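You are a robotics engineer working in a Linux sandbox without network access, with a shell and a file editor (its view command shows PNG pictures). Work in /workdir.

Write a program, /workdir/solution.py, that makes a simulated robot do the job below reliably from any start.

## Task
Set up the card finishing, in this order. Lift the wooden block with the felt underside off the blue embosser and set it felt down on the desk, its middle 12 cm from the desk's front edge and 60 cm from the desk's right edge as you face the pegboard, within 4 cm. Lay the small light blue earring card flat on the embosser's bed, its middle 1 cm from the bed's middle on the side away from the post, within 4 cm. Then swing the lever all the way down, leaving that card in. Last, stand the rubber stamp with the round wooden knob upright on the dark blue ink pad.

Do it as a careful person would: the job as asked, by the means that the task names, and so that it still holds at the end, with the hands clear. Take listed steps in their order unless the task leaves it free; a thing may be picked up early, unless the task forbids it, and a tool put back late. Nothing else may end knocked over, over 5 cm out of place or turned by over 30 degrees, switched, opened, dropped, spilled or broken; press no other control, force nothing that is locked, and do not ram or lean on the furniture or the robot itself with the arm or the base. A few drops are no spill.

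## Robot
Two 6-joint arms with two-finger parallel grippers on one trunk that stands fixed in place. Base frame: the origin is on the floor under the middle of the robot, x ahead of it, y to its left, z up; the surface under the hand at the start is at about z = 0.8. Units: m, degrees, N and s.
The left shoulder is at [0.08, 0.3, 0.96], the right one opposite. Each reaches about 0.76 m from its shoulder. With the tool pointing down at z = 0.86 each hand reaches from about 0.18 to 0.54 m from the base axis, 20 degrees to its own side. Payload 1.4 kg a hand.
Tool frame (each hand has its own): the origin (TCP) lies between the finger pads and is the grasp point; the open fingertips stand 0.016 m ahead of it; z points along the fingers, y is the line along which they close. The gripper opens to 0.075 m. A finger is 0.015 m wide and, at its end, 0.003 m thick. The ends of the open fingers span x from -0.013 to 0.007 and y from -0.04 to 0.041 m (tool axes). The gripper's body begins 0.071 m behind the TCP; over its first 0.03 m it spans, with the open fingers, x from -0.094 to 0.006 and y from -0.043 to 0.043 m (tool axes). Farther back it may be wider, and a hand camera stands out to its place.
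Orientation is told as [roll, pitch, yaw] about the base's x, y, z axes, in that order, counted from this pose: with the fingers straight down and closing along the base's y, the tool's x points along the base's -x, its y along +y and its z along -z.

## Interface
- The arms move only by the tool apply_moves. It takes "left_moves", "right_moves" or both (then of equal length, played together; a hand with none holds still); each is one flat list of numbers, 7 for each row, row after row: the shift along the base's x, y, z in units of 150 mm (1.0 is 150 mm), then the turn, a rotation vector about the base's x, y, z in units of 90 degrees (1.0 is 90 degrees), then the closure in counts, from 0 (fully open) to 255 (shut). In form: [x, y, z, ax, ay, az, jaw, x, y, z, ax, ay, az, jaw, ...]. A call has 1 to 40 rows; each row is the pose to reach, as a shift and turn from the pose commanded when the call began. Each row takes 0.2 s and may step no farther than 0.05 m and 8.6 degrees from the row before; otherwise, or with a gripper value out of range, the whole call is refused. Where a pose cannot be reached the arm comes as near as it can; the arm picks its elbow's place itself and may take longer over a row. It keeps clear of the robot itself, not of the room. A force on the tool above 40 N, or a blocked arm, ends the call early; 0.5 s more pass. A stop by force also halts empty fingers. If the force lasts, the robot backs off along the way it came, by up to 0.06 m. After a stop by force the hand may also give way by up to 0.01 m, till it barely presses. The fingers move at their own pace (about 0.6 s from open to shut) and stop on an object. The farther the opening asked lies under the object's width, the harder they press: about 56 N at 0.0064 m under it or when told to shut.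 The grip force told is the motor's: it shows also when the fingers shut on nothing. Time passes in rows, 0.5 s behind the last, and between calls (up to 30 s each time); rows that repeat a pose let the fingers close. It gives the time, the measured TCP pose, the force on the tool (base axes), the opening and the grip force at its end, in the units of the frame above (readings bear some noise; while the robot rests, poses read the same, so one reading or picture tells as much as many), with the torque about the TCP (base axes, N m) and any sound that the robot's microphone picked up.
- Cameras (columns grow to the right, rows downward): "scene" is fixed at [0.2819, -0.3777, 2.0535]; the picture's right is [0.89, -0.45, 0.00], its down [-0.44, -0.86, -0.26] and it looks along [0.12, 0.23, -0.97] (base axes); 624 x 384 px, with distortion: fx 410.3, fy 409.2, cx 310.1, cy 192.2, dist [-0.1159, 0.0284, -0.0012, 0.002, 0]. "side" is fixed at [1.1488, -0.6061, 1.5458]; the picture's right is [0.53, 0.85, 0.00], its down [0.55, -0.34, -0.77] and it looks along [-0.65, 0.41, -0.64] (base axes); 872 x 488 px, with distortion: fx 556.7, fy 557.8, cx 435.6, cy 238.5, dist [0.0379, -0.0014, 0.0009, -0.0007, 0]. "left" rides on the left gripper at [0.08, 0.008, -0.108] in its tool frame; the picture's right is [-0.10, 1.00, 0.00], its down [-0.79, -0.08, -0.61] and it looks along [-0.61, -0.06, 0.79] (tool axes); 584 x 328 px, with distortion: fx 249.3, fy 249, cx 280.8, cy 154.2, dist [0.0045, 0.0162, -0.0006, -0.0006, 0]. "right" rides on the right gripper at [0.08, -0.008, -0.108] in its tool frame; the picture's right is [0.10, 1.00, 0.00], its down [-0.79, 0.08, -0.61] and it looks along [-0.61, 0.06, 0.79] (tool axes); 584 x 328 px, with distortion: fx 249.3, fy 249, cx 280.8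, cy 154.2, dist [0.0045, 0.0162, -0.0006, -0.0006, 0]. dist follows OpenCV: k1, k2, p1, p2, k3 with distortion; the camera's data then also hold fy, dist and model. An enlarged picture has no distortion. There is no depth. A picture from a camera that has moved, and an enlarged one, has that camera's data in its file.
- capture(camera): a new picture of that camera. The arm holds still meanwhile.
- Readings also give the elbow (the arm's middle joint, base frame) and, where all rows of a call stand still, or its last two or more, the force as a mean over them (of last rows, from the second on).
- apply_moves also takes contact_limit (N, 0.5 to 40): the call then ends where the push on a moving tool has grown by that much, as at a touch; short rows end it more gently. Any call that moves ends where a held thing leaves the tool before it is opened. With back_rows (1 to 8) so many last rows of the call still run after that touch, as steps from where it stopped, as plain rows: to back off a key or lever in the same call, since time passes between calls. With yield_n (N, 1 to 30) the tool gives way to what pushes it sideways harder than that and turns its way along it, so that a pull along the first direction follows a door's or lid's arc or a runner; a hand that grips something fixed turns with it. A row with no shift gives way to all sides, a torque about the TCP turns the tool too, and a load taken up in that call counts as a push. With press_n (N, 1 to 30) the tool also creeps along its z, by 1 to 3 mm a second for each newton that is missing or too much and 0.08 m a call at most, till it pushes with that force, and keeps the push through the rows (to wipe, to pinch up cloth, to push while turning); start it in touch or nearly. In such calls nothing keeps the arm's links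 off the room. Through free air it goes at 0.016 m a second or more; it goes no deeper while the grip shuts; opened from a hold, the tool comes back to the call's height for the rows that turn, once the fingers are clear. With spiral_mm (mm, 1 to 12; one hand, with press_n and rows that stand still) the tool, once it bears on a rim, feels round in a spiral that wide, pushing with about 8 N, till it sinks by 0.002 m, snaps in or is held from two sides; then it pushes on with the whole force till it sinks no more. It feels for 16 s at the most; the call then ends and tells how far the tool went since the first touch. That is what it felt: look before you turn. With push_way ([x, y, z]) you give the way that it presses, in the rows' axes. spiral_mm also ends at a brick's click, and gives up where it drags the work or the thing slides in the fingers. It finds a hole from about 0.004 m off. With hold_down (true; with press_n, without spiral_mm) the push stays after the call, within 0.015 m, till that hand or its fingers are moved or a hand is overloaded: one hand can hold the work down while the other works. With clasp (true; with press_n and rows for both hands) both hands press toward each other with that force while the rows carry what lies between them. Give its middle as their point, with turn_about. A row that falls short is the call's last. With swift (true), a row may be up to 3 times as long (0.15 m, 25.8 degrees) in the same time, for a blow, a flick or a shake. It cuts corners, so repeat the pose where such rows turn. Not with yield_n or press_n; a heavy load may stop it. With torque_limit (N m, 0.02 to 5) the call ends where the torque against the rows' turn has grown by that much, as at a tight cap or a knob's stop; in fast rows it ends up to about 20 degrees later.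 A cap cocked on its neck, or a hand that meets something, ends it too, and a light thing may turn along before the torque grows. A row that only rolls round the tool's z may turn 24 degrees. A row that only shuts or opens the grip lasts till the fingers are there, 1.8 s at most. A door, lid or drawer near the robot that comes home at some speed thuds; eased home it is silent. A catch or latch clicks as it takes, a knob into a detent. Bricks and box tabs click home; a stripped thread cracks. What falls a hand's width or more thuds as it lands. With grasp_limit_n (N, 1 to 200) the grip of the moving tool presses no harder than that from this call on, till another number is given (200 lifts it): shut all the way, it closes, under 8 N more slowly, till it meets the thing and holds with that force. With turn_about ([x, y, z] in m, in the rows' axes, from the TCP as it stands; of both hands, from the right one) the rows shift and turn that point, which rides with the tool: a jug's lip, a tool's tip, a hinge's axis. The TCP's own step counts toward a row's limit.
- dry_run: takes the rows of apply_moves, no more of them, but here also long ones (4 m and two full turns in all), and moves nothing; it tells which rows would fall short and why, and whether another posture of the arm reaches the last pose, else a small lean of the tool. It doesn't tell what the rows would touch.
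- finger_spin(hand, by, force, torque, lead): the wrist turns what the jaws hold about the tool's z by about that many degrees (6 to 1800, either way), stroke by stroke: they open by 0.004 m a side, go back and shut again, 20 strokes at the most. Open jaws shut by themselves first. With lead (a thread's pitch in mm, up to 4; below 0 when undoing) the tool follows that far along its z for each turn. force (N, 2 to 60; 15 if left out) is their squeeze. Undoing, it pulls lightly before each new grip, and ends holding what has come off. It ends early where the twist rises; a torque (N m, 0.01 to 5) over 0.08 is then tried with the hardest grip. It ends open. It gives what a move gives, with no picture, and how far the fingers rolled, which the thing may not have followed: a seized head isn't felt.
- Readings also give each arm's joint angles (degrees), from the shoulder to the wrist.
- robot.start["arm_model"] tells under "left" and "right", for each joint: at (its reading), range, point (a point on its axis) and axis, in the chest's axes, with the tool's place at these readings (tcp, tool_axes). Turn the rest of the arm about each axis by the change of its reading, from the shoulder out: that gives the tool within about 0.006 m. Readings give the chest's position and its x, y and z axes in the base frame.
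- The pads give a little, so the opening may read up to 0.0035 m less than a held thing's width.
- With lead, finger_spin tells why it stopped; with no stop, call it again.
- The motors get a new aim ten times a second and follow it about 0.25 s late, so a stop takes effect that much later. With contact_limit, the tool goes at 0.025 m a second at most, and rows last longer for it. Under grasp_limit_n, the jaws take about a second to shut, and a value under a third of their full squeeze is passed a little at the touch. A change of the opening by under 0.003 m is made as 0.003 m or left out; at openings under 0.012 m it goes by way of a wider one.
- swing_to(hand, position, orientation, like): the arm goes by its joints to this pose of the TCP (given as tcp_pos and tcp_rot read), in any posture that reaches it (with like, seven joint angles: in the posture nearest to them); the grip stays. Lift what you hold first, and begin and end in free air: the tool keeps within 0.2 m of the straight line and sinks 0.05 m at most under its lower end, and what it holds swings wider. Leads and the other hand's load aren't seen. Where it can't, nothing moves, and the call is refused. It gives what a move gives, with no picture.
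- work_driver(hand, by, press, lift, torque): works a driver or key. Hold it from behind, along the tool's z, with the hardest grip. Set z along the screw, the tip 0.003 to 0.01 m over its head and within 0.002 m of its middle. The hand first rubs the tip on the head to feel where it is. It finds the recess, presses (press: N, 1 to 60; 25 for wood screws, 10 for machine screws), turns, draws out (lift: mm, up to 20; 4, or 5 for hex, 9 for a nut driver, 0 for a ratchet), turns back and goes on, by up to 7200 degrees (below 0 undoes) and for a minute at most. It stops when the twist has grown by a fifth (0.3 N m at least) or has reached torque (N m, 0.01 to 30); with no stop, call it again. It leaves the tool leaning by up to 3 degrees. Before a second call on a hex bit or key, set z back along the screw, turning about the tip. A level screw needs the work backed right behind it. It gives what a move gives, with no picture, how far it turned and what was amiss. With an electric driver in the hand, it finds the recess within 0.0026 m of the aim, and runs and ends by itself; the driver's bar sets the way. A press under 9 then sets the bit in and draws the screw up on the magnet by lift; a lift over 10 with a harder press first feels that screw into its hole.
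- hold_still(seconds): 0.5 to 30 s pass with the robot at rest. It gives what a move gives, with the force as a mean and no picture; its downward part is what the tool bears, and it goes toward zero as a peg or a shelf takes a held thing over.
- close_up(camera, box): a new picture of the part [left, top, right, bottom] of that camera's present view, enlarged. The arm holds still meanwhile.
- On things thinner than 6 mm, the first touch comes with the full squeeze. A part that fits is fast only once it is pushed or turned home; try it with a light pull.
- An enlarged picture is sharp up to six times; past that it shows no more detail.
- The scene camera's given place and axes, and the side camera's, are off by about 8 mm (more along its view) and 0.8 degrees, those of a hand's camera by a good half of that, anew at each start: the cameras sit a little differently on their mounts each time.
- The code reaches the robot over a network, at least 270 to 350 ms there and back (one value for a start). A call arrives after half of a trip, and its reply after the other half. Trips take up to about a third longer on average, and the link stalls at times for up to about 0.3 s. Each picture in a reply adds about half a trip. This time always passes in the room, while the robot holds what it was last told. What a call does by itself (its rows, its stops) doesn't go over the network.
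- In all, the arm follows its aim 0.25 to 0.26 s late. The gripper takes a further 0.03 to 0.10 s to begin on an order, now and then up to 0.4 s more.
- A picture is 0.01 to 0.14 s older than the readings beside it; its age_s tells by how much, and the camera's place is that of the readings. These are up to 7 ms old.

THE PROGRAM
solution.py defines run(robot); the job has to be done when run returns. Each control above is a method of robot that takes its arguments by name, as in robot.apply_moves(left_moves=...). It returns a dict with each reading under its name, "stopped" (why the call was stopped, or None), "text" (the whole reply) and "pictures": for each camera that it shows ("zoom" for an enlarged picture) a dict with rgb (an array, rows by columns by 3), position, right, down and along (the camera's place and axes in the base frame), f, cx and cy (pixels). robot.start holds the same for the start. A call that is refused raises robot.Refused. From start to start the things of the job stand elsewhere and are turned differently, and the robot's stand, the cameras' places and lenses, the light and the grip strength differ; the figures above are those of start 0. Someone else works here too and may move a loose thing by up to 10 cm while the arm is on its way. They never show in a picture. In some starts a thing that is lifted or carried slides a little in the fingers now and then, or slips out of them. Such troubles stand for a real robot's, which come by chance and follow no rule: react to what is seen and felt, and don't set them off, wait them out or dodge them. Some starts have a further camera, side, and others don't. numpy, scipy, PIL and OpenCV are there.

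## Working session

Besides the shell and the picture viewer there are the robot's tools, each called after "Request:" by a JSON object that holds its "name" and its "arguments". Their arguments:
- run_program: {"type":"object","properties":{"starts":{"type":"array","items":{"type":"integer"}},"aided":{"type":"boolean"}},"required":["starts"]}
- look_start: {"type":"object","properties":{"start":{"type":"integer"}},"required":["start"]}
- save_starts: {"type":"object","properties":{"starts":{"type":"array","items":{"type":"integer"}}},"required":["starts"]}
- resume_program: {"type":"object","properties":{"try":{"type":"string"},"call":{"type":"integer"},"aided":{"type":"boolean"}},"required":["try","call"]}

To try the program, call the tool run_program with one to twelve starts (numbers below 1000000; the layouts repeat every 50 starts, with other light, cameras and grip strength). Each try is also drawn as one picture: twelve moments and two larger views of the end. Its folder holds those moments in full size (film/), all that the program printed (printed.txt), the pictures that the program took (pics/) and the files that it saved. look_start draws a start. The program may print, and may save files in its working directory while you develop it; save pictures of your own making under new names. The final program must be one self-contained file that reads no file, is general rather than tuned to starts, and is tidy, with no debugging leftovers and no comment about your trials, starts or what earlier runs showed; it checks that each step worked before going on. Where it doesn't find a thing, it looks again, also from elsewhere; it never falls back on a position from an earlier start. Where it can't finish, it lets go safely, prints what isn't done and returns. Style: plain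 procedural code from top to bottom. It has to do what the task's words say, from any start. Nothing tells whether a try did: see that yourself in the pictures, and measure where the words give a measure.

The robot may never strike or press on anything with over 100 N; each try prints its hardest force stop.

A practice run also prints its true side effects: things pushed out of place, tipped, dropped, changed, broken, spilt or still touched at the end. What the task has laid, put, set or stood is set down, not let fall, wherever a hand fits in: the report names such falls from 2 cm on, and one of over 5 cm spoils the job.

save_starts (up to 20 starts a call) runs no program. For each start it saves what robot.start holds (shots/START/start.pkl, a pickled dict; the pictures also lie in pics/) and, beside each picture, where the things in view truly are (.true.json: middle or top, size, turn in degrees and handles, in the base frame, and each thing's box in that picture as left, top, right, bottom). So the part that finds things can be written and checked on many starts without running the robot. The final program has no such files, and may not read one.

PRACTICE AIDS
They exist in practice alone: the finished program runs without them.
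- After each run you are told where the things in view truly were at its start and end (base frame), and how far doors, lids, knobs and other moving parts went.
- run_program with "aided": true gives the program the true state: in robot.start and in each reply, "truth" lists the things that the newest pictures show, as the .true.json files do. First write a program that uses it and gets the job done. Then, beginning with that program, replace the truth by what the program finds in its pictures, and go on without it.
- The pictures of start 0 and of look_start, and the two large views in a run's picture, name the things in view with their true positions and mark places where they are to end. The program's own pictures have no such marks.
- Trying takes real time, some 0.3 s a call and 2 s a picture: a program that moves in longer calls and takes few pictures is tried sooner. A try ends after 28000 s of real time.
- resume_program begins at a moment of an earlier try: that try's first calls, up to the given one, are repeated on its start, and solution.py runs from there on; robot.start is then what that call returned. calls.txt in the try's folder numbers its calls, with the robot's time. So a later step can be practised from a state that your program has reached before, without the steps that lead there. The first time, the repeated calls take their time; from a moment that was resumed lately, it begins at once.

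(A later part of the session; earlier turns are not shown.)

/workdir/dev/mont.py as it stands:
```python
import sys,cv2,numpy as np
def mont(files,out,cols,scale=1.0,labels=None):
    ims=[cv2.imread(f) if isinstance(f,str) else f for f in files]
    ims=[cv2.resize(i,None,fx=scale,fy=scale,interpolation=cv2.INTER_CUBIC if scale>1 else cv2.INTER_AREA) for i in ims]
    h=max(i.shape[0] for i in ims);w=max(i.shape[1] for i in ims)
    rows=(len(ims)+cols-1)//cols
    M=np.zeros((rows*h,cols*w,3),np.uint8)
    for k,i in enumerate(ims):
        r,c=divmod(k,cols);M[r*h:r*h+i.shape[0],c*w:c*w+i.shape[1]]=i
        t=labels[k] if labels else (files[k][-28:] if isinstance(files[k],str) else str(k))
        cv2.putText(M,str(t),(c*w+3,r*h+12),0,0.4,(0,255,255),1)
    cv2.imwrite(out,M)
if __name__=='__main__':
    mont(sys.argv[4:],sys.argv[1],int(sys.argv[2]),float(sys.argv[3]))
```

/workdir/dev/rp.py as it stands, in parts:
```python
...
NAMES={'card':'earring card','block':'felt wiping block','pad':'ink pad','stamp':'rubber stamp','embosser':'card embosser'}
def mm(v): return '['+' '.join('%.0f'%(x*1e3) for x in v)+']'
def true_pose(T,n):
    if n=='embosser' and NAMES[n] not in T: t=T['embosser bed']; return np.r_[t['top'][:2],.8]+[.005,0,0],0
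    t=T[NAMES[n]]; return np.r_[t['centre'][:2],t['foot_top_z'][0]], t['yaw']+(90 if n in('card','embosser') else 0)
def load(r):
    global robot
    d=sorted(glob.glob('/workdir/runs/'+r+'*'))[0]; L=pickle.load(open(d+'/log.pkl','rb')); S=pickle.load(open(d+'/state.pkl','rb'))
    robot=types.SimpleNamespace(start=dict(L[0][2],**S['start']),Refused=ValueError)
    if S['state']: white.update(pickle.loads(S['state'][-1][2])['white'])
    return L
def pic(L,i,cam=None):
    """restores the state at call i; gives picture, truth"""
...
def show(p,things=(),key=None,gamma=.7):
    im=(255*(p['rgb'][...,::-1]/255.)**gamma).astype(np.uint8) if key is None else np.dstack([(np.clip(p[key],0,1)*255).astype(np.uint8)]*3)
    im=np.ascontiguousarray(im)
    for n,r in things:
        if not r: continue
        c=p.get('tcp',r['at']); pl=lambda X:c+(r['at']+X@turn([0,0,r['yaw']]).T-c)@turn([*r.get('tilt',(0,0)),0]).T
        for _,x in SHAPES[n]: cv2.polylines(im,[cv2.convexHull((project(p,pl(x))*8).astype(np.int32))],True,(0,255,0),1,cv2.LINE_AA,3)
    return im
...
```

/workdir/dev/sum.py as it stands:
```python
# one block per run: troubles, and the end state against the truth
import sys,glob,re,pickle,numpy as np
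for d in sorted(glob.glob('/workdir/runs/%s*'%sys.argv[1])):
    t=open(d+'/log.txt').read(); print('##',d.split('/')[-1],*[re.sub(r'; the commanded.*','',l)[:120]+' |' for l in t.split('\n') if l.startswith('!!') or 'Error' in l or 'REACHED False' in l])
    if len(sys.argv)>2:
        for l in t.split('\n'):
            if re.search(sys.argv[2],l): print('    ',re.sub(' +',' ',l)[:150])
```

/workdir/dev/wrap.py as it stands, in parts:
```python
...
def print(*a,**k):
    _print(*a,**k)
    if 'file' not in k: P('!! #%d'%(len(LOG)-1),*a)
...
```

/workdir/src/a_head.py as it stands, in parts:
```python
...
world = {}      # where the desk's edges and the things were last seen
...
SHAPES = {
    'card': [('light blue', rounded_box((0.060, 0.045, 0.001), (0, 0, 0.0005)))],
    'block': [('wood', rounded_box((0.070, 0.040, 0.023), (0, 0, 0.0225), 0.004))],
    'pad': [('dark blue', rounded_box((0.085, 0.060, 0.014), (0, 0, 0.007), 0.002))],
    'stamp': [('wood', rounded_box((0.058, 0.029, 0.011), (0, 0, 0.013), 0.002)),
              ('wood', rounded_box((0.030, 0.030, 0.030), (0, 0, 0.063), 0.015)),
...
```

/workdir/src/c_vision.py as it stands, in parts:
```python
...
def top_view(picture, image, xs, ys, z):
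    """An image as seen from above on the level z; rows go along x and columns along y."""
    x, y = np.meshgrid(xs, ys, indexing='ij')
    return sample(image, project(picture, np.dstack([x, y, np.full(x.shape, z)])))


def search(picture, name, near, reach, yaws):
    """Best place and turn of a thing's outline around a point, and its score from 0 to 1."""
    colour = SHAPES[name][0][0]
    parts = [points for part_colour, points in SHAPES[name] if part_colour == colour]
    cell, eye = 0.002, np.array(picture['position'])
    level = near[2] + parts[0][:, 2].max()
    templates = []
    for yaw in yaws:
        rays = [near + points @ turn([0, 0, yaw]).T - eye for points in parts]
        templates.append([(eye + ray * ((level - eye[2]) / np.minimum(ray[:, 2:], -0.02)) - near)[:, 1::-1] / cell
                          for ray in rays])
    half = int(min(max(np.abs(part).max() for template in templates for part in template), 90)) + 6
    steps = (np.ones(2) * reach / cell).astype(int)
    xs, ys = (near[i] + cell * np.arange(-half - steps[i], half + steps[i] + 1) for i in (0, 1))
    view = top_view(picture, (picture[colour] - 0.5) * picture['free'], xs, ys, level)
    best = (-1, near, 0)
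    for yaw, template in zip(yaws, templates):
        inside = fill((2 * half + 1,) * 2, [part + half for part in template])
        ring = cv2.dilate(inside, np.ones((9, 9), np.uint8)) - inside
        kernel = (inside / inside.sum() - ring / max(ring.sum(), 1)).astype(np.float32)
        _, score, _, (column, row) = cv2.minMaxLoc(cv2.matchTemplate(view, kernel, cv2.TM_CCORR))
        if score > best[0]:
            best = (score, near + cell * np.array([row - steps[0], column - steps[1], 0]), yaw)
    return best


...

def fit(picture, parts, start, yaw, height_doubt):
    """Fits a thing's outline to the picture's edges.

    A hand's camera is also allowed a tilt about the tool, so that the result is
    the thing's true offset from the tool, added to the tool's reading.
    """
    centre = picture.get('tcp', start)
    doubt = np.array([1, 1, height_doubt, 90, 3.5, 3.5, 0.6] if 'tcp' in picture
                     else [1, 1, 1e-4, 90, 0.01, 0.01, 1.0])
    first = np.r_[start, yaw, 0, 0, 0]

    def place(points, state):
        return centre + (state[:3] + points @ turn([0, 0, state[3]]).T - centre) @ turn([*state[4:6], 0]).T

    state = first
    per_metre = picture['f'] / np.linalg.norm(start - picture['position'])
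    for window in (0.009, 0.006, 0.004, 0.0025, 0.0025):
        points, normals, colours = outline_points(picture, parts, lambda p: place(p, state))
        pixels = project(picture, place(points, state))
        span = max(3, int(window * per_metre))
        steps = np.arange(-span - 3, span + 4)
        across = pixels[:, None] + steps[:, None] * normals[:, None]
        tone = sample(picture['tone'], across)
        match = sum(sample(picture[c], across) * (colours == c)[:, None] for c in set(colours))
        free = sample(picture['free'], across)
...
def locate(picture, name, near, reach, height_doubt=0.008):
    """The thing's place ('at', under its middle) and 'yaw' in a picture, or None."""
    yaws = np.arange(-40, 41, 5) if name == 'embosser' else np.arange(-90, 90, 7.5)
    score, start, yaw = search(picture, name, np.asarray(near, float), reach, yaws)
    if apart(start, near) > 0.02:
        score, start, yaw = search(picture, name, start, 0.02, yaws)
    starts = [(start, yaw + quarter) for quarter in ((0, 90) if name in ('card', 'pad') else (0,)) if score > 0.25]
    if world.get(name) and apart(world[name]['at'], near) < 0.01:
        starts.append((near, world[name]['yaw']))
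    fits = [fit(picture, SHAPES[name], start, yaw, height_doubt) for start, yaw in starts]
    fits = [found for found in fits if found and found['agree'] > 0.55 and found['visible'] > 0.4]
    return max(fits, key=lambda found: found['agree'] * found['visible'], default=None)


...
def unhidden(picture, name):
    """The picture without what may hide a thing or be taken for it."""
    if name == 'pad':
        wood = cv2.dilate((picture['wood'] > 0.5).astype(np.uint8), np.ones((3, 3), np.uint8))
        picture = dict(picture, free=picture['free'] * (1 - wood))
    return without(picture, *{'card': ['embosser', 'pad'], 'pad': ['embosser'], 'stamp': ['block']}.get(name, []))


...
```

Request:
{"name": "run_program", "arguments": {"starts": [20,8,3,12], "aided": true}}

```text
start 20: the program ran to its end; ended at 559 s after 238 calls; force stops 0; side effects: none; picture: runs/030_start20/film.png
truly, at the start (base frame, m): felt wiping block middle [0.445, -0.045, 0.829], turned -90.0 degrees; desk front top [0.38, -0.05, 0.8], turned -90.0 degrees; earring card middle [0.51, -0.172, 0.8], turned 176.0 degrees; embosser bed top [0.46, 0.0, 0.812], turned -90.0 degrees; embosser lever middle [0.484, 0.0, 0.88], turned to -0.0 degrees (shut 0.0, open 45.0); rubber stamp middle [0.432, 0.203, 0.839], turned 148.0 degrees; ink pad middle [0.327, 0.051, 0.807], turned -177.0 degrees; blue jar lid middle [0.565, 0.315, 0.867], turned -90.0 degrees; blue bead jar middle [0.565, 0.315, 0.835], turned -90.0 degrees; red jar lid middle [0.565, 0.24, 0.867], turned -90.0 degrees; red bead jar middle [0.565, 0.24, 0.835], turned -90.0 degrees; white jar lid middle [0.565, 0.39, 0.867], turned -90.0 degrees; white bead jar middle [0.565, 0.39, 0.835], turned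 -90.0 degrees; bangle middle [0.57, 0.48, 0.803], turned -90.0 degrees; index card middle [0.565, -0.52, 0.801], turned -90.0 degrees; resin pendant middle [0.68, 0.295, 0.803], turned 0.0 degrees
truly, at the end (base frame, m): felt wiping block middle [0.363, -0.254, 0.817], turned -90.0 degrees; desk front top [0.38, -0.05, 0.8], turned -90.0 degrees; earring card middle [0.456, 0.001, 0.812], turned -151.0 degrees; embosser bed top [0.46, 0.0, 0.812], turned -90.0 degrees; embosser lever middle [0.484, 0.0, 0.88], turned to -0.0 degrees (shut 0.0, open 45.0); rubber stamp middle [0.337, 0.053, 0.854], turned -178.0 degrees; ink pad middle [0.327, 0.051, 0.807], turned -177.0 degrees
truly, parts that move: embosser lever turns from 0 (shut) to 45 (open) degrees: -0 at the start, -0 to 43.5 on the way, -0 at the end; wide shallow drawer slides from 0 (shut) to 360 (open) mm: 0 at the start, 0 to 0 on the way, 0 at the end; right top drawer slides from 0 (shut) to 360 (open) mm: 0 at the start, 0 to 0 on the way, 0 at the end; tare key slides from 0 (shut) to 2 (open) mm: -0 at the start, -0 to -0 on the way, -0 at the end; counter plus key slides from 0 (shut) to 2 (open) mm: -0 at the start, -0 to -0 on the way, -0 at the end; right middle drawer slides from 0 (shut) to 360 (open) mm: 0 at the start, 0 to 0 on the way, 0 at the end; counter zero key slides from 0 (shut) to 2 (open) mm: -0 at the start, -0 to -0 on the way, -0 at the end; mirror light key slides from 0 (shut) to 2 (open) mm: -0 at the start, -0 to -0 on the way, -0 at the end
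lay_card: no sight of the embosser
All done.

start 8: the program ran to its end; ended at 462 s after 208 calls; force stops 0; side effects: none; picture: runs/030_start8/film.png
truly, at the start (base frame, m): felt wiping block middle [0.545, -0.095, 0.829], turned -90.0 degrees; desk front top [0.48, -0.1, 0.8], turned -90.0 degrees; earring card middle [0.432, -0.2, 0.8], turned -142.0 degrees; embosser bed top [0.56, -0.05, 0.812], turned -90.0 degrees; embosser lever middle [0.584, -0.05, 0.88], turned to -0.0 degrees (shut 0.0, open 45.0); rubber stamp middle [0.542, 0.149, 0.839], turned -165.0 degrees; ink pad middle [0.374, 0.089, 0.807], turned -58.0 degrees; blue jar lid middle [0.665, 0.265, 0.867], turned -90.0 degrees; white jar lid middle [0.665, 0.34, 0.867], turned -90.0 degrees; blue bead jar middle [0.665, 0.265, 0.835], turned -90.0 degrees; white bead jar middle [0.665, 0.34, 0.835], turned -90.0 degrees; red jar lid middle [0.665, 0.19, 0.867], turned -90.0 degrees; red bead jar middle [0.665, 0.19, 0.835], turned -90.0 degrees; card embosser middle [0.565, -0.05, 0.821], turned -90.0 degrees; bangle middle [0.67, 0.43, 0.803], turned -90.0 degrees; wide shallow drawer middle [0.543, -0.089, 0.698], slid to 0.0 (shut 0.0, open 0.36)
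truly, at the end (base frame, m): felt wiping block middle [0.448, -0.298, 0.817], turned -91.0 degrees; desk front top [0.48, -0.1, 0.8], turned -90.0 degrees; earring card middle [0.545, -0.049, 0.812], turned -123.0 degrees; embosser bed top [0.56, -0.05, 0.812], turned -90.0 degrees; embosser lever middle [0.584, -0.05, 0.88], turned to -0.0 degrees (shut 0.0, open 45.0); rubber stamp middle [0.376, 0.084, 0.854], turned 120.0 degrees; ink pad middle [0.374, 0.089, 0.807], turned -58.0 degrees
truly, parts that move: embosser lever turns from 0 (shut) to 45 (open) degrees: -0 at the start, -0 to 43.7 on the way, -0 at the end; wide shallow drawer slides from 0 (shut) to 360 (open) mm: 0 at the start, 0 to 0 on the way, 0 at the end; tare key slides from 0 (shut) to 2 (open) mm: -0 at the start, -0 to -0 on the way, -0 at the end; right top drawer slides from 0 (shut) to 360 (open) mm: 0 at the start, 0 to 0 on the way, 0 at the end; counter plus key slides from 0 (shut) to 2 (open) mm: -0 at the start, -0 to -0 on the way, -0 at the end; right middle drawer slides from 0 (shut) to 360 (open) mm: 0 at the start, 0 to 0 on the way, 0 at the end; counter zero key slides from 0 (shut) to 2 (open) mm: -0 at the start, -0 to -0 on the way, -0 at the end; spray bottle trigger turns from 0 (shut) to 20 (open) degrees: -0 at the start, -0 to -0 on the way, -0 at the end
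All done.

start 3: the program ran to its end; ended at 459 s after 168 calls; force stops 0; side effects: none; picture: runs/030_start3/film.png
truly, at the start (base frame, m): felt wiping block middle [0.495, -0.045, 0.829], turned -90.0 degrees; desk front top [0.43, -0.05, 0.8], turned -90.0 degrees; earring card middle [0.444, -0.157, 0.8], turned 168.0 degrees; embosser bed top [0.51, 0.0, 0.812], turned -90.0 degrees; embosser lever middle [0.534, 0.0, 0.88], turned to -0.0 degrees (shut 0.0, open 45.0); rubber stamp middle [0.49, 0.245, 0.839], turned -92.0 degrees; ink pad middle [0.411, 0.194, 0.807], turned 165.0 degrees; blue jar lid middle [0.615, 0.315, 0.867], turned -90.0 degrees; blue bead jar middle [0.615, 0.315, 0.835], turned -90.0 degrees; red jar lid middle [0.615, 0.24, 0.867], turned -90.0 degrees; red bead jar middle [0.615, 0.24, 0.835], turned -90.0 degrees; white jar lid middle [0.615, 0.39, 0.867], turned -90.0 degrees; white bead jar middle [0.615, 0.39, 0.835], turned -90.0 degrees; bangle middle [0.62, 0.48, 0.803], turned -90.0 degrees; index card middle [0.615, -0.52, 0.801], turned -90.0 degrees; card embosser middle [0.515, 0.0, 0.821], turned -90.0 degrees
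truly, at the end (base frame, m): felt wiping block middle [0.389, -0.246, 0.818], turned -90.0 degrees; desk front top [0.43, -0.05, 0.8], turned -90.0 degrees; earring card middle [0.413, -0.243, 0.8], turned -177.0 degrees; embosser bed top [0.51, 0.0, 0.812], turned -90.0 degrees; embosser lever middle [0.534, 0.0, 0.88], turned to -0.0 degrees (shut 0.0, open 45.0); rubber stamp middle [0.49, 0.245, 0.839], turned -92.0 degrees; ink pad middle [0.411, 0.194, 0.807], turned 165.0 degrees
truly, parts that move: embosser lever turns from 0 (shut) to 45 (open) degrees: -0 at the start, -0 to -0 on the way, -0 at the end; wide shallow drawer slides from 0 (shut) to 360 (open) mm: 0 at the start, 0 to 0 on the way, 0 at the end; right top drawer slides from 0 (shut) to 360 (open) mm: 0 at the start, 0 to 0 on the way, 0 at the end; tare key slides from 0 (shut) to 2 (open) mm: -0 at the start, -0 to -0 on the way, -0 at the end
lay_card: no sight of the card
lay_card: no sight of the card
lay_card: no sight of the card
lay_card: no sight of the card
lay_card: no sight of the card
Not done: lay the card on the bed, swing the lever down, stand the stamp on the ink pad

start 12: the program ran to its end; ended at 614 s after 271 calls; force stops 0; side effects: none; picture: runs/030_start12/film.png
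truly, at the start (base frame, m): felt wiping block middle [0.445, 0.005, 0.829], turned -90.0 degrees; desk front top [0.38, 0.0, 0.8], turned -90.0 degrees; earring card middle [0.457, -0.13, 0.8], turned -55.0 degrees; embosser bed top [0.46, 0.05, 0.812], turned -90.0 degrees; embosser lever middle [0.484, 0.05, 0.88], turned to -0.0 degrees (shut 0.0, open 45.0); rubber stamp middle [0.495, 0.223, 0.839], turned -9.0 degrees; ink pad middle [0.417, 0.31, 0.807], turned 106.0 degrees; red jar lid middle [0.565, 0.29, 0.867], turned -90.0 degrees; red bead jar middle [0.565, 0.29, 0.835], turned -90.0 degrees; blue jar lid middle [0.565, 0.365, 0.867], turned -90.0 degrees; blue bead jar middle [0.565, 0.365, 0.835], turned -90.0 degrees; white jar lid middle [0.565, 0.44, 0.867], turned -90.0 degrees; white bead jar middle [0.565, 0.44, 0.835], turned -90.0 degrees; index card middle [0.565, -0.47, 0.801], turned -90.0 degrees; card embosser middle [0.465, 0.05, 0.821], turned -90.0 degrees; resin pendant middle [0.68, 0.29, 0.803], turned 0.0 degrees
truly, at the end (base frame, m): felt wiping block middle [0.357, -0.185, 0.817], turned -90.0 degrees; desk front top [0.38, 0.0, 0.8], turned -90.0 degrees; earring card middle [0.456, 0.053, 0.812], turned -45.0 degrees; embosser bed top [0.46, 0.05, 0.812], turned -90.0 degrees; embosser lever middle [0.484, 0.05, 0.88], turned to -0.0 degrees (shut 0.0, open 45.0); rubber stamp middle [0.424, 0.307, 0.854], turned -74.0 degrees; ink pad middle [0.417, 0.31, 0.807], turned 106.0 degrees
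truly, parts that move: embosser lever turns from 0 (shut) to 45 (open) degrees: -0 at the start, -0 to 43.2 on the way, -0 at the end; right top drawer slides from 0 (shut) to 360 (open) mm: 0 at the start, 0 to 0 on the way, 0 at the end; wide shallow drawer slides from 0 (shut) to 360 (open) mm: 0 at the start, 0 to 0 on the way, 0 at the end; counter plus key slides from 0 (shut) to 2 (open) mm: -0 at the start, -0 to -0 on the way, -0 at the end; tare key slides from 0 (shut) to 2 (open) mm: -0 at the start, -0 to -0 on the way, -0 at the end; right middle drawer slides from 0 (shut) to 360 (open) mm: 0 at the start, 0 to 0 on the way, 0 at the end; mirror light key slides from 0 (shut) to 2 (open) mm: -0 at the start, -0 to -0 on the way, -0 at the end; counter zero key slides from 0 (shut) to 2 (open) mm: -0 at the start, -0 to -0 on the way, -0 at the end
look_round: no sight of the embosser
lay_card: no sight of the embosser
All done.
```

```bash
cd /workdir; python3 dev/sum.py 030 'card on plate|END|push'
```

```text
## 030_start12 !! #10 look_round: no sight of the embosser | !! #126 lay_card: no sight of the embosser | !! #271 All done. |
      #142 card on plate None card[325 -525 800] y-72 t0 embosser[465 50 821] y-90 t0
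      #228 card on plate ('[6 5 0]', 45, 0.93) card[456 53 812] y-45 t0 embosser[465 50 821] y-90 t0
      push [385 45 862] | #243 true 43.2 [516 50] F [-2 0 24] dq [ 4 -1 7] g 5.7 0
      push [386 45 863] | #244 true 43.2 [516 50] F [-3 0 24] dq [ 4 -1 7] g 5.7 0
      push [450 36 949] | #245 true -0.0 [516 50] F [-3 0 -3] dq [0 0 0] g 6.0 0
     END t=614 card[456 53 812] y-45 t0 block[357 -185 817] y-90 t0 pad[417 310 807] y106 t0 stamp[424 307 854] y-74 t0 embosser[465 50 821] y-90 t0
## 030_start20 !! #106 lay_card: no sight of the embosser | !! #238 All done. |
      #122 card on plate None card[321 -571 800] y177 t0 embosser[465 0 821] y-90 t0
      #194 card on plate ('[5 1 0]', 115, 0.95) card[456 0 812] y-151 t0 embosser[465 0 821] y-90 t0
      push [454 -6 932] | #207 true -0.0 [516 0] F [ 1 -1 8] dq [2 3 3] g 6.6 2
      push [392 -11 857] | #208 true 43.5 [516 0] F [-3 -2 26] dq [ 5 -3 6] g 5.7 0
      push [392 -11 857] | #209 true 43.5 [516 0] F [-2 -2 27] dq [ 4 -3 6] g 5.7 0
      push [456 0 941] | #210 true -0.0 [516 0] F [ 1 0 -1] dq [0 0 0] g 6.0 0
     END t=558 card[456 1 812] y-151 t0 block[363 -254 817] y-90 t0 pad[327 51 807] y-177 t0 stamp[337 53 854] y-178 t0 embosser[465 0 821] y-90 t0
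## 030_start3 !! #59 lay_card: no sight of the card | !! #85 lay_card: no sight of the card | !! #111 lay_card: no sight of the card | !! #137 lay_card: no sight of the card | !! #163 lay_card: no sight of the card | !! #168 Not done: lay the card on the bed, swing the lever down, stand the stamp on the ink pad |
      #41 card on plate None card[413 -243 800] y-177 t0 embosser[515 0 821] y-90 t0
      #67 card on plate None card[413 -243 800] y-177 t0 embosser[515 0 821] y-90 t0
      #93 card on plate None card[413 -243 800] y-177 t0 embosser[515 0 821] y-90 t0
      #119 card on plate None card[413 -243 800] y-177 t0 embosser[515 0 821] y-90 t0
      #145 card on plate None card[413 -243 800] y-177 t0 embosser[515 0 821] y-90 t0
     END t=458 card[413 -243 800] y-177 t0 block[389 -246 818] y-90 t2 pad[411 194 807] y165 t0 stamp[490 245 839] y-92 t0 embosser[515 0 821] y-90 t0
## 030_start8 !! #208 All done. |
      #162 card on plate ('[-6 1 0]', 150, 0.95) card[545 -49 812] y-123 t0 embosser[565 -50 821] y-90 t0
      push [550 -44 979] | #167 true -0.0 [616 -50] F [-3 -1 -1] dq [ 1 -1 0] g 6.2 0
      push [485 -56 859] | #179 true 43.7 [616 -50] F [-5 -1 24] dq [ 5 -2 6] g 5.7 0
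      push [485 -56 859] | #180 true 43.7 [616 -50] F [-2 -1 24] dq [ 5 -2 6] g 5.7 0
      push [552 -45 948] | #181 true -0.0 [616 -50] F [9 3 2] dq [ 1 -1 -1] g 6.0 0
     END t=462 card[545 -49 812] y-123 t0 block[448 -298 817] y-91 t0 pad[374 89 807] y-58 t0 stamp[376 84 854] y120 t0 embosser[565 -50 821] y-90 t0
```

```bash
cd /workdir && cat > dev/moved.py <<'E'
# when things moved, by the truth
import sys,glob,pickle,numpy as np
for d in sorted(glob.glob('/workdir/runs/%s*'%sys.argv[1])):
    L=pickle.load(open(d+'/log.pkl','rb')); last={}; out=[]
    for i,(c,k,o) in enumerate(L):
        for t in o.get('truth') or []:
            if t['name'] in ('earring card','felt wiping block','ink pad','rubber stamp','card embosser'):
                p=np.array(t['centre']); n=t['name']
                near=min(np.linalg.norm(np.array(o[h+'_tcp_pos'])-p) for h in ('left','right')) if 'left_tcp_pos' in o else 1
                if n in last and np.linalg.norm(p-last[n][1])>.02 and near>.09 and last[n][2]>.09: out.append('%s #%d-%d t=%.0f %s->%s'%(n,last[n][0],i,o['clock'],last[n][1][:2],p[:2]))
                last[n]=(i,p,near)
    print(d.split('/')[-1],out)
E
python3 dev/moved.py 030; python3 dev/moved.py 029; sed -n 1,22p runs/030_start3/log.txt | cut -c1-120
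python3 - <<'E'
exec(open('/workdir/dev/rp.py').read())
ims=[];lab=[]
for r,i in (('030_start12',10),('030_start12',126),('030_start20',106)):
    L=load(r); p,T=pic(L,i); e=dict(zip(('at','yaw'),true_pose(T,'embosser')))
    ims+=[show(p,[('embosser',e)]),show(p,key='blue'),show(p,key='black')]; lab+=[f'{r} {i}','blue','black']
    near=L[i][1]['found'][0][2]; sc,st,y=search(p,'embosser',near,.12,np.arange(-40,41,5)); f=fit(p,SHAPES['embosser'],st,y,.008); print(r,i,mm(near),round(sc,2),mm(st),y,f)
mont([cv2.resize(i,(500,281)) for i in ims],'/workdir/dev/m1.png',3,1,lab)
E
```

```text
030_start12 []
030_start20 []
030_start3 []
030_start8 []
029_start10 []
029_start20 []
029_start35 []
029_start8 []
== look_round #0 t=0
 #3 travel left [112 595 1000] err [3 3 -1] q [-80   7   0  91  71  90   0]
 #6 travel right [112 -595 1000] err [1 -1 -1] q [-80   7   0  92  71  90   0]
 #9 travel right [433 -118 948] err [-0 -2 2] q [ 26  28   0  75  63  84 -23]
 #10 right sees embosser [516 2 799] y-1 tilt 1 -0 a0.84 v0.91 err [1 2 -1] yaw -1
== move_block #10 t=28
 #12 travel right [112 -595 1000] err [1 -1 -2] q [-80   7   0  92  71  90   0]
 #14 grip 0.065 -> 0.0651 0.0 block[495 -45 829] y-90 t0
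 #17 travel right [494 -105 896] err [-0 -4 3] q [ 14  38   0  76  53  47 -72]
 #18 right sees block [495 -42 812] y-90 tilt 0 1 a0.98 v1.00 err [0 3 -0] yaw -0
 #19 move [495 -81 873] err [1 1 -2] 0  
 #20 right sees block [494 -40 814] y-90 tilt -1 0 a0.95 v1.00 err [-1 5 2] yaw -0
 #21 move [494 -45 841] err [-3 -1 -1] 1 * 
 #22 grip 0.000 -> 0.0394 30.1 block[492 -45 829] y-89 t0
 #23 move [490 -46 850] err [-1 -1 -2] 1 * block[491 -46 840] y-89 t0
 #24 move [386 -261 850] err [-1 2 1] 0  block[388 -252 828] y-88 t19
 #28 move [386 -261 837] err [0 6 4] 1 * block[388 -249 822] y-88 t9
 #29 move [386 -261 813] err [1 11 22] 4  block[389 -246 818] y-90 t0
 #31 grip 0.065 -> 0.0651 0.0 block[389 -246 818] y-90 t2
 #36 travel right [112 -595 1000] err [1 0 -2] q [-80   7   0  92  72  90   0]
 #37 scene sees block NONE
 #37 scene sees card NONE
030_start12 10 [458 51 800] 0.28 [438 147 800] 20 {'at': array([0.441, 0.169, 0.8  ]), 'yaw': np.float64(7.904327677743894), 'tilt': array([ 0.25 , -0.276]), 'bias': np.float64(0.053562948134279316), 'agree': np.float64(0.18181818181818182), 'visible': np.float64(0.4296875)}
030_start12 126 [461 58 800] 0.34 [501 54 800] -5 {'at': array([0.505, 0.054, 0.798]), 'yaw': np.float64(0.706346277226527), 'tilt': array([2.587, 1.236]), 'bias': np.float64(-0.15383394619239008), 'agree': np.float64(0.22), 'visible': np.float64(0.78125)}
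030_start20 106 [469 -10 800] 0.38 [449 -6 800] 15 {'at': array([0.471, 0.003, 0.797]), 'yaw': np.float64(-3.0009320500170538), 'tilt': array([-0.795,  4.958]), 'bias': np.float64(-0.17427480330577294), 'agree': np.float64(0.3333333333333333), 'visible': np.float64(0.75)}
```

View /workdir/dev/m1.png

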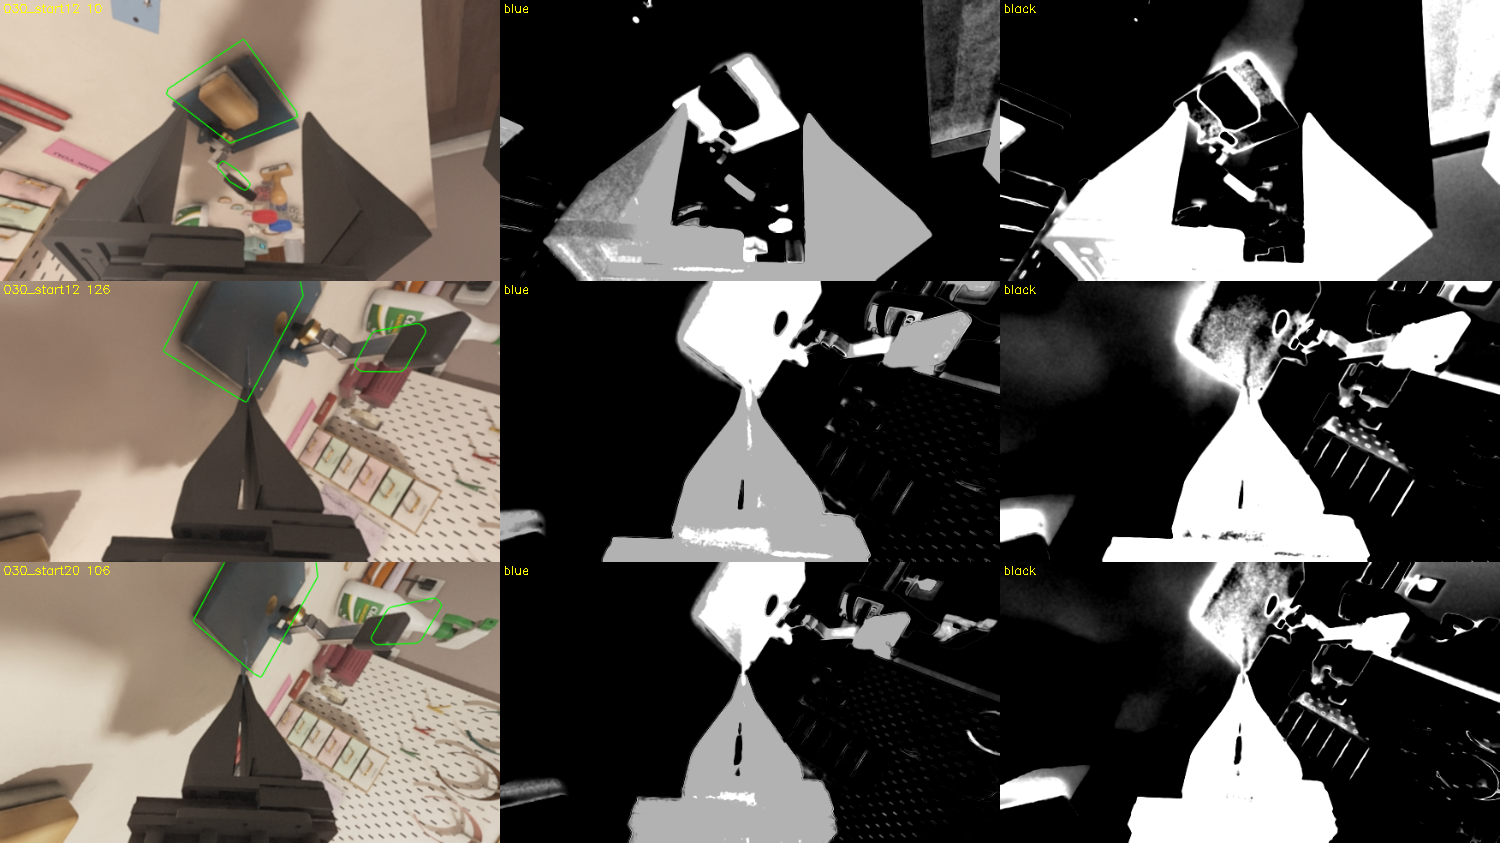

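```bash
cd /workdir && cat > dev/e5.py <<'E'
# re-runs locate on the hand pictures of logged runs: e5.py NAME RUNGLOB...
import sys; exec(open('/workdir/dev/rp.py').read())
name=sys.argv[1]; res=[]
for pat in sys.argv[2:]:
  for d in sorted(glob.glob('/workdir/runs/'+pat)):
    r=d.split('/')[-1]
    try: L=load(r+'' ) if glob.glob(d+'/state.pkl') else None
    except Exception: L=None
    if not L: continue
    for i in range(1,len(L)):
        for n,old,near in L[i][1].get('found',[]):
            if n!=name or 'scene' in L[i][2].get('pictures',{'scene':0}): continue
            p,T=pic(L,i)
            if name not in world or not world[name]: continue
            t=time.time(); f=locate(unhidden(p,name),name,near,.12); t=time.time()-t
            tp=true_pose(T,name)[0] if NAMES[name] in T else near
            res.append((r,i,old and old['agree'],f and f['agree'],f and f['visible'],f and mm(f['at']-tp),f and f['tilt'].round(),old and f and np.linalg.norm(old['at']-f['at']),t))
print(len(res),'none',sum(x[3] is None for x in res),'old none',sum(x[2] is None for x in res),'mean agree',np.mean([x[3] for x in res if x[3]]).round(3),'time',np.mean([x[-1] for x in res]).round(2))
for x in res:
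    if x[3] is None or x[2] is None or x[3]<.68 or x[7]>.004: print(*[round(float(v),3) if isinstance(v,(float,np.floating)) else v for v in x[:-1]])
E
sed -i "s#d=sorted(glob.glob('/workdir/runs/'+r+'\*'))\[0\]#d=(glob.glob('/workdir/runs/'+r) or sorted(glob.glob('/workdir/runs/'+r+'*')))[0]#" dev/rp.py
python3 dev/e5.py embosser '01[5-9]*' '022*' '029*' '030*'
python3 - <<'E'
s=open('/workdir/src/c_vision.py').read()
s=s.replace("def fit(picture, parts, start, yaw, height_doubt):","def fit(picture, parts, start, yaw, height_doubt, slack):")
s=s.replace("for window in (0.009, 0.006, 0.004, 0.0025, 0.0025):","for window in [w for w in (0.03, 0.02, 0.014, 0.009, 0.006, 0.004, 0.0025, 0.0025) if w <= slack]:")
s=s.replace("""    fits = [fit(picture, SHAPES[name], start, yaw, height_doubt) for start, yaw in starts]
""","""    slacks = (0.009, 0.03) if name == 'embosser' and 'tcp' in picture else (0.009,)
    fits = [fit(picture, SHAPES[name], *start, height_doubt, slack) for start in starts for slack in slacks]
""")
s=s.replace("""    view = top_view(picture, (picture[colour] - 0.5) * picture['free'], xs, ys, level)""","""    match = np.maximum(picture[colour], picture['wood'] * 0.8 * (name == 'embosser'))
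    view = top_view(picture, (match - 0.5) * picture['free'], xs, ys, level)""")
open('/workdir/src/c_vision.py','w').write(s)
E
python3 dev/e5.py embosser '01[5-9]*' '022*' '029*' '030*'
```

```text
87 none 5 old none 4 mean agree 0.842 time 0.1
015_start1 122 None 0.882 0.797 [-1 11 1] [-3. -4.] None
019_start0 10 0.836 0.906 1.0 [4 -7 -5] [-2.  3.] 0.005
019_start35 10 0.812 None None None None None
022_start0 10 0.836 0.906 1.0 [4 -8 -5] [-2.  3.] 0.005
022_start20 10 0.805 0.867 1.0 [5 -10 -6] [-2.  3.] 0.006
022_start20 35 0.664 0.664 0.906 [3 -3 -4] [-1.  4.] 0.0
029_start20 10 0.812 0.852 1.0 [5 -10 -6] [-2.  3.] 0.006
029_start35 10 0.805 None None None None None
030_start12 10 None None None None None None
030_start12 20 0.883 0.784 0.867 [-3 9 5] [ 2. -3.] 0.005
030_start12 126 None None None None None None
030_start12 218 0.648 0.648 0.711 [-4 8 8] [ 2. -3.] 0.0
030_start20 10 0.812 0.852 1.0 [4 -10 -6] [-2.  3.] 0.006
030_start20 106 None None None None None None
87 none 0 old none 4 mean agree 0.845 time 0.21
015_start1 122 None 0.882 0.797 [-1 11 1] [-3. -4.] None
019_start0 10 0.836 0.906 1.0 [4 -7 -5] [-2.  3.] 0.005
019_start35 10 0.812 0.836 1.0 [-9 10 4] [ 1. -2.] 0.005
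022_start0 10 0.836 0.906 1.0 [4 -8 -5] [-2.  3.] 0.005
022_start20 10 0.805 0.914 1.0 [5 -10 -6] [-2.  3.] 0.006
022_start20 35 0.664 0.664 0.906 [3 -3 -4] [-1.  4.] 0.0
029_start20 10 0.812 0.852 1.0 [5 -10 -6] [-2.  3.] 0.006
030_start12 10 None 0.757 0.867 [-3 9 5] [ 2. -3.] None
030_start12 20 0.883 0.784 0.867 [-3 8 5] [ 2. -3.] 0.005
030_start12 126 None 0.822 0.703 [-5 8 10] [ 2. -2.] None
030_start20 10 0.812 0.867 1.0 [5 -10 -6] [-2.  3.] 0.006
030_start20 106 None 0.768 0.773 [12 -0 -10] [2. 6.] None
```

```bash
cd /workdir; ls; wc -l src/*.py; cat build.sh; cat src/a_head.py
```

```text
build.sh
dev
pics
runs
shots
solution.py
src
start0
  120 src/a_head.py
  231 src/b_motion.py
  296 src/c_vision.py
  547 src/d_task.py
 1194 total
#!/bin/bash
cd /workdir; cat src/a_head.py src/b_motion.py src/c_vision.py src/d_task.py > solution.py
if [ "$1" != final ]; then cat dev/wrap.py >> solution.py; echo "$1" >> solution.py; fi
python3 -c "import ast;ast.parse(open('solution.py').read())"
"""Card finishing: block off the embosser, card in, lever down, stamp onto the ink pad.

The fixed camera gives the layout. The arms are soft and their readings are off by
up to some centimetres, so each grasp and push is aimed with that hand's own camera.
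Lengths are in metres and angles in degrees.
"""
import itertools

import cv2
import numpy as np
from scipy.optimize import least_squares
from scipy.spatial.transform import Rotation

DESK_Z = 0.8
UP = np.array([0.0, 0.0, 1.0])
TIP = np.array([0.0, 0.0, 0.016])      # the fingertips in the tool frame
OPEN = 0.075

robot = None
now = {}        # the latest readings
aim = {}        # per hand: the commanded position and orientation
jaw = {}        # per hand: the commanded opening
origin = {}     # per hand that holds something: the pose at which that can be put back
white = {}      # per camera: the logarithm of the desk's colour
mount = {}      # per hand: how far its camera sits from the given place (tool frame)
world = {}      # where the desk's edges and the things were last seen


# ---------------------------------------------------------------- geometry

def turn(vector):
    """Rotation matrix of a rotation vector."""
    return cv2.Rodrigues(np.radians(np.asarray(vector, float)))[0]


def turn_vector(matrix):
    return Rotation.from_matrix(matrix).as_rotvec(degrees=True)


def heading(yaw):
    return np.array([np.cos(np.radians(yaw)), np.sin(np.radians(yaw)), 0.0])


def half_turn(angle):
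    """The same line's angle between -90 and 90."""
    return (angle + 90) % 180 - 90


def apart(a, b):
    """Horizontal distance."""
    return float(np.hypot(a[0] - b[0], a[1] - b[1]))


def at_height(point, z):
    return np.array([point[0], point[1], z])


def placed(thing, points):
    """Points of a thing's own frame in the base frame."""
    return thing['at'] + points @ turn([0, 0, thing['yaw']]).T


def pose(hand):
    """Measured position and orientation of the tool."""
    rot = Rotation.from_euler('xyz', now[hand + '_tcp_rot'], degrees=True).as_matrix()
    return np.array(now[hand + '_tcp_pos']), rot @ np.diag([-1.0, 1.0, -1.0])


def down(yaw, lean=0):
    """Fingers down and leaning toward yaw; the camera looks that way too."""
    return turn([0, 0, yaw]) @ turn([0, -lean, 0]) @ np.diag([-1.0, 1.0, -1.0])


def sideways(yaw, dip):
    """Fingers toward yaw, dipping below the level, one above the other; the camera is on their left."""
    return down(yaw, 90 - dip) @ turn([0, 0, 90])


def rounded_box(size, centre, radius=0.0, pitch=0.0):
    """Points that span a box with rounded edges."""
    corners = np.array(list(itertools.product((-1, 1), repeat=3))) * (np.array(size) / 2 - radius)
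    if radius:
        ways = np.array([w for w in itertools.product(range(-2, 3), repeat=3) if any(w)], float)
        ways /= np.linalg.norm(ways, axis=1, keepdims=True)
        corners = (corners[:, None] + radius * ways).reshape(-1, 3)
    return np.unique(corners.round(5), axis=0) @ turn([0, pitch, 0]).T + centre


# The embosser's frame: origin under the middle of its plate, x toward the post.
BED_Z = 0.012
PIVOT = np.array([0.051, 0.0, 0.030])
HANDLE = rounded_box((0.033, 0.030, 0.0105), (-0.004, 0, 0.1215), 0.0035, 49)
RIDGE = HANDLE[HANDLE[:, 2].argmax()] * [1, 0, 1]
CARD_SPOT = np.array([-0.015, 0.0, BED_Z])      # 1 cm from the bed's middle, away from the post

# Each thing as convex parts with their colours, standing on z = 0, long side along x.
SHAPES = {
    'card': [('light blue', rounded_box((0.060, 0.045, 0.001), (0, 0, 0.0005)))],
    'block': [('wood', rounded_box((0.070, 0.040, 0.023), (0, 0, 0.0225), 0.004))],
    'pad': [('dark blue', rounded_box((0.085, 0.060, 0.014), (0, 0, 0.007), 0.002))],
    'stamp': [('wood', rounded_box((0.058, 0.029, 0.011), (0, 0, 0.013), 0.002)),
              ('wood', rounded_box((0.030, 0.030, 0.030), (0, 0, 0.063), 0.015)),
              ('wood', rounded_box((0.014, 0.014, 0.050), (0, 0, 0.038), 0.007))],
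    'embosser': [('blue', rounded_box((0.130, 0.144, BED_Z), (0, 0, BED_Z / 2), 0.002)),
                 ('black', HANDLE)],
}

# A finger's cross sections: z, its reach along -x, its thickness (tool frame).
FINGER = [(0.016, -0.006, 0.003), (0.0, -0.017, 0.007), (-0.033, -0.044, 0.022), (-0.06, -0.095, 0.03)]

# What to keep clear of: boxes by their low and high corners, in each thing's frame.
BOXES = {
    'embosser': [((-0.065, -0.072, 0), (0.065, 0.072, BED_Z)), ((0.005, -0.02, 0.03), (0.065, 0.02, 0.09)),
                 ((-0.02, -0.016, 0.09), (0.04, 0.016, 0.138))],
    'block': [((-0.035, -0.02, 0), (0.035, 0.02, 0.034))],
    'pad': [((-0.043, -0.03, 0), (0.043, 0.03, 0.015))],
    'stamp': [((-0.031, -0.016, 0), (0.031, 0.016, 0.02)), ((-0.015, -0.015, 0.02), (0.015, 0.015, 0.078))],
}
```

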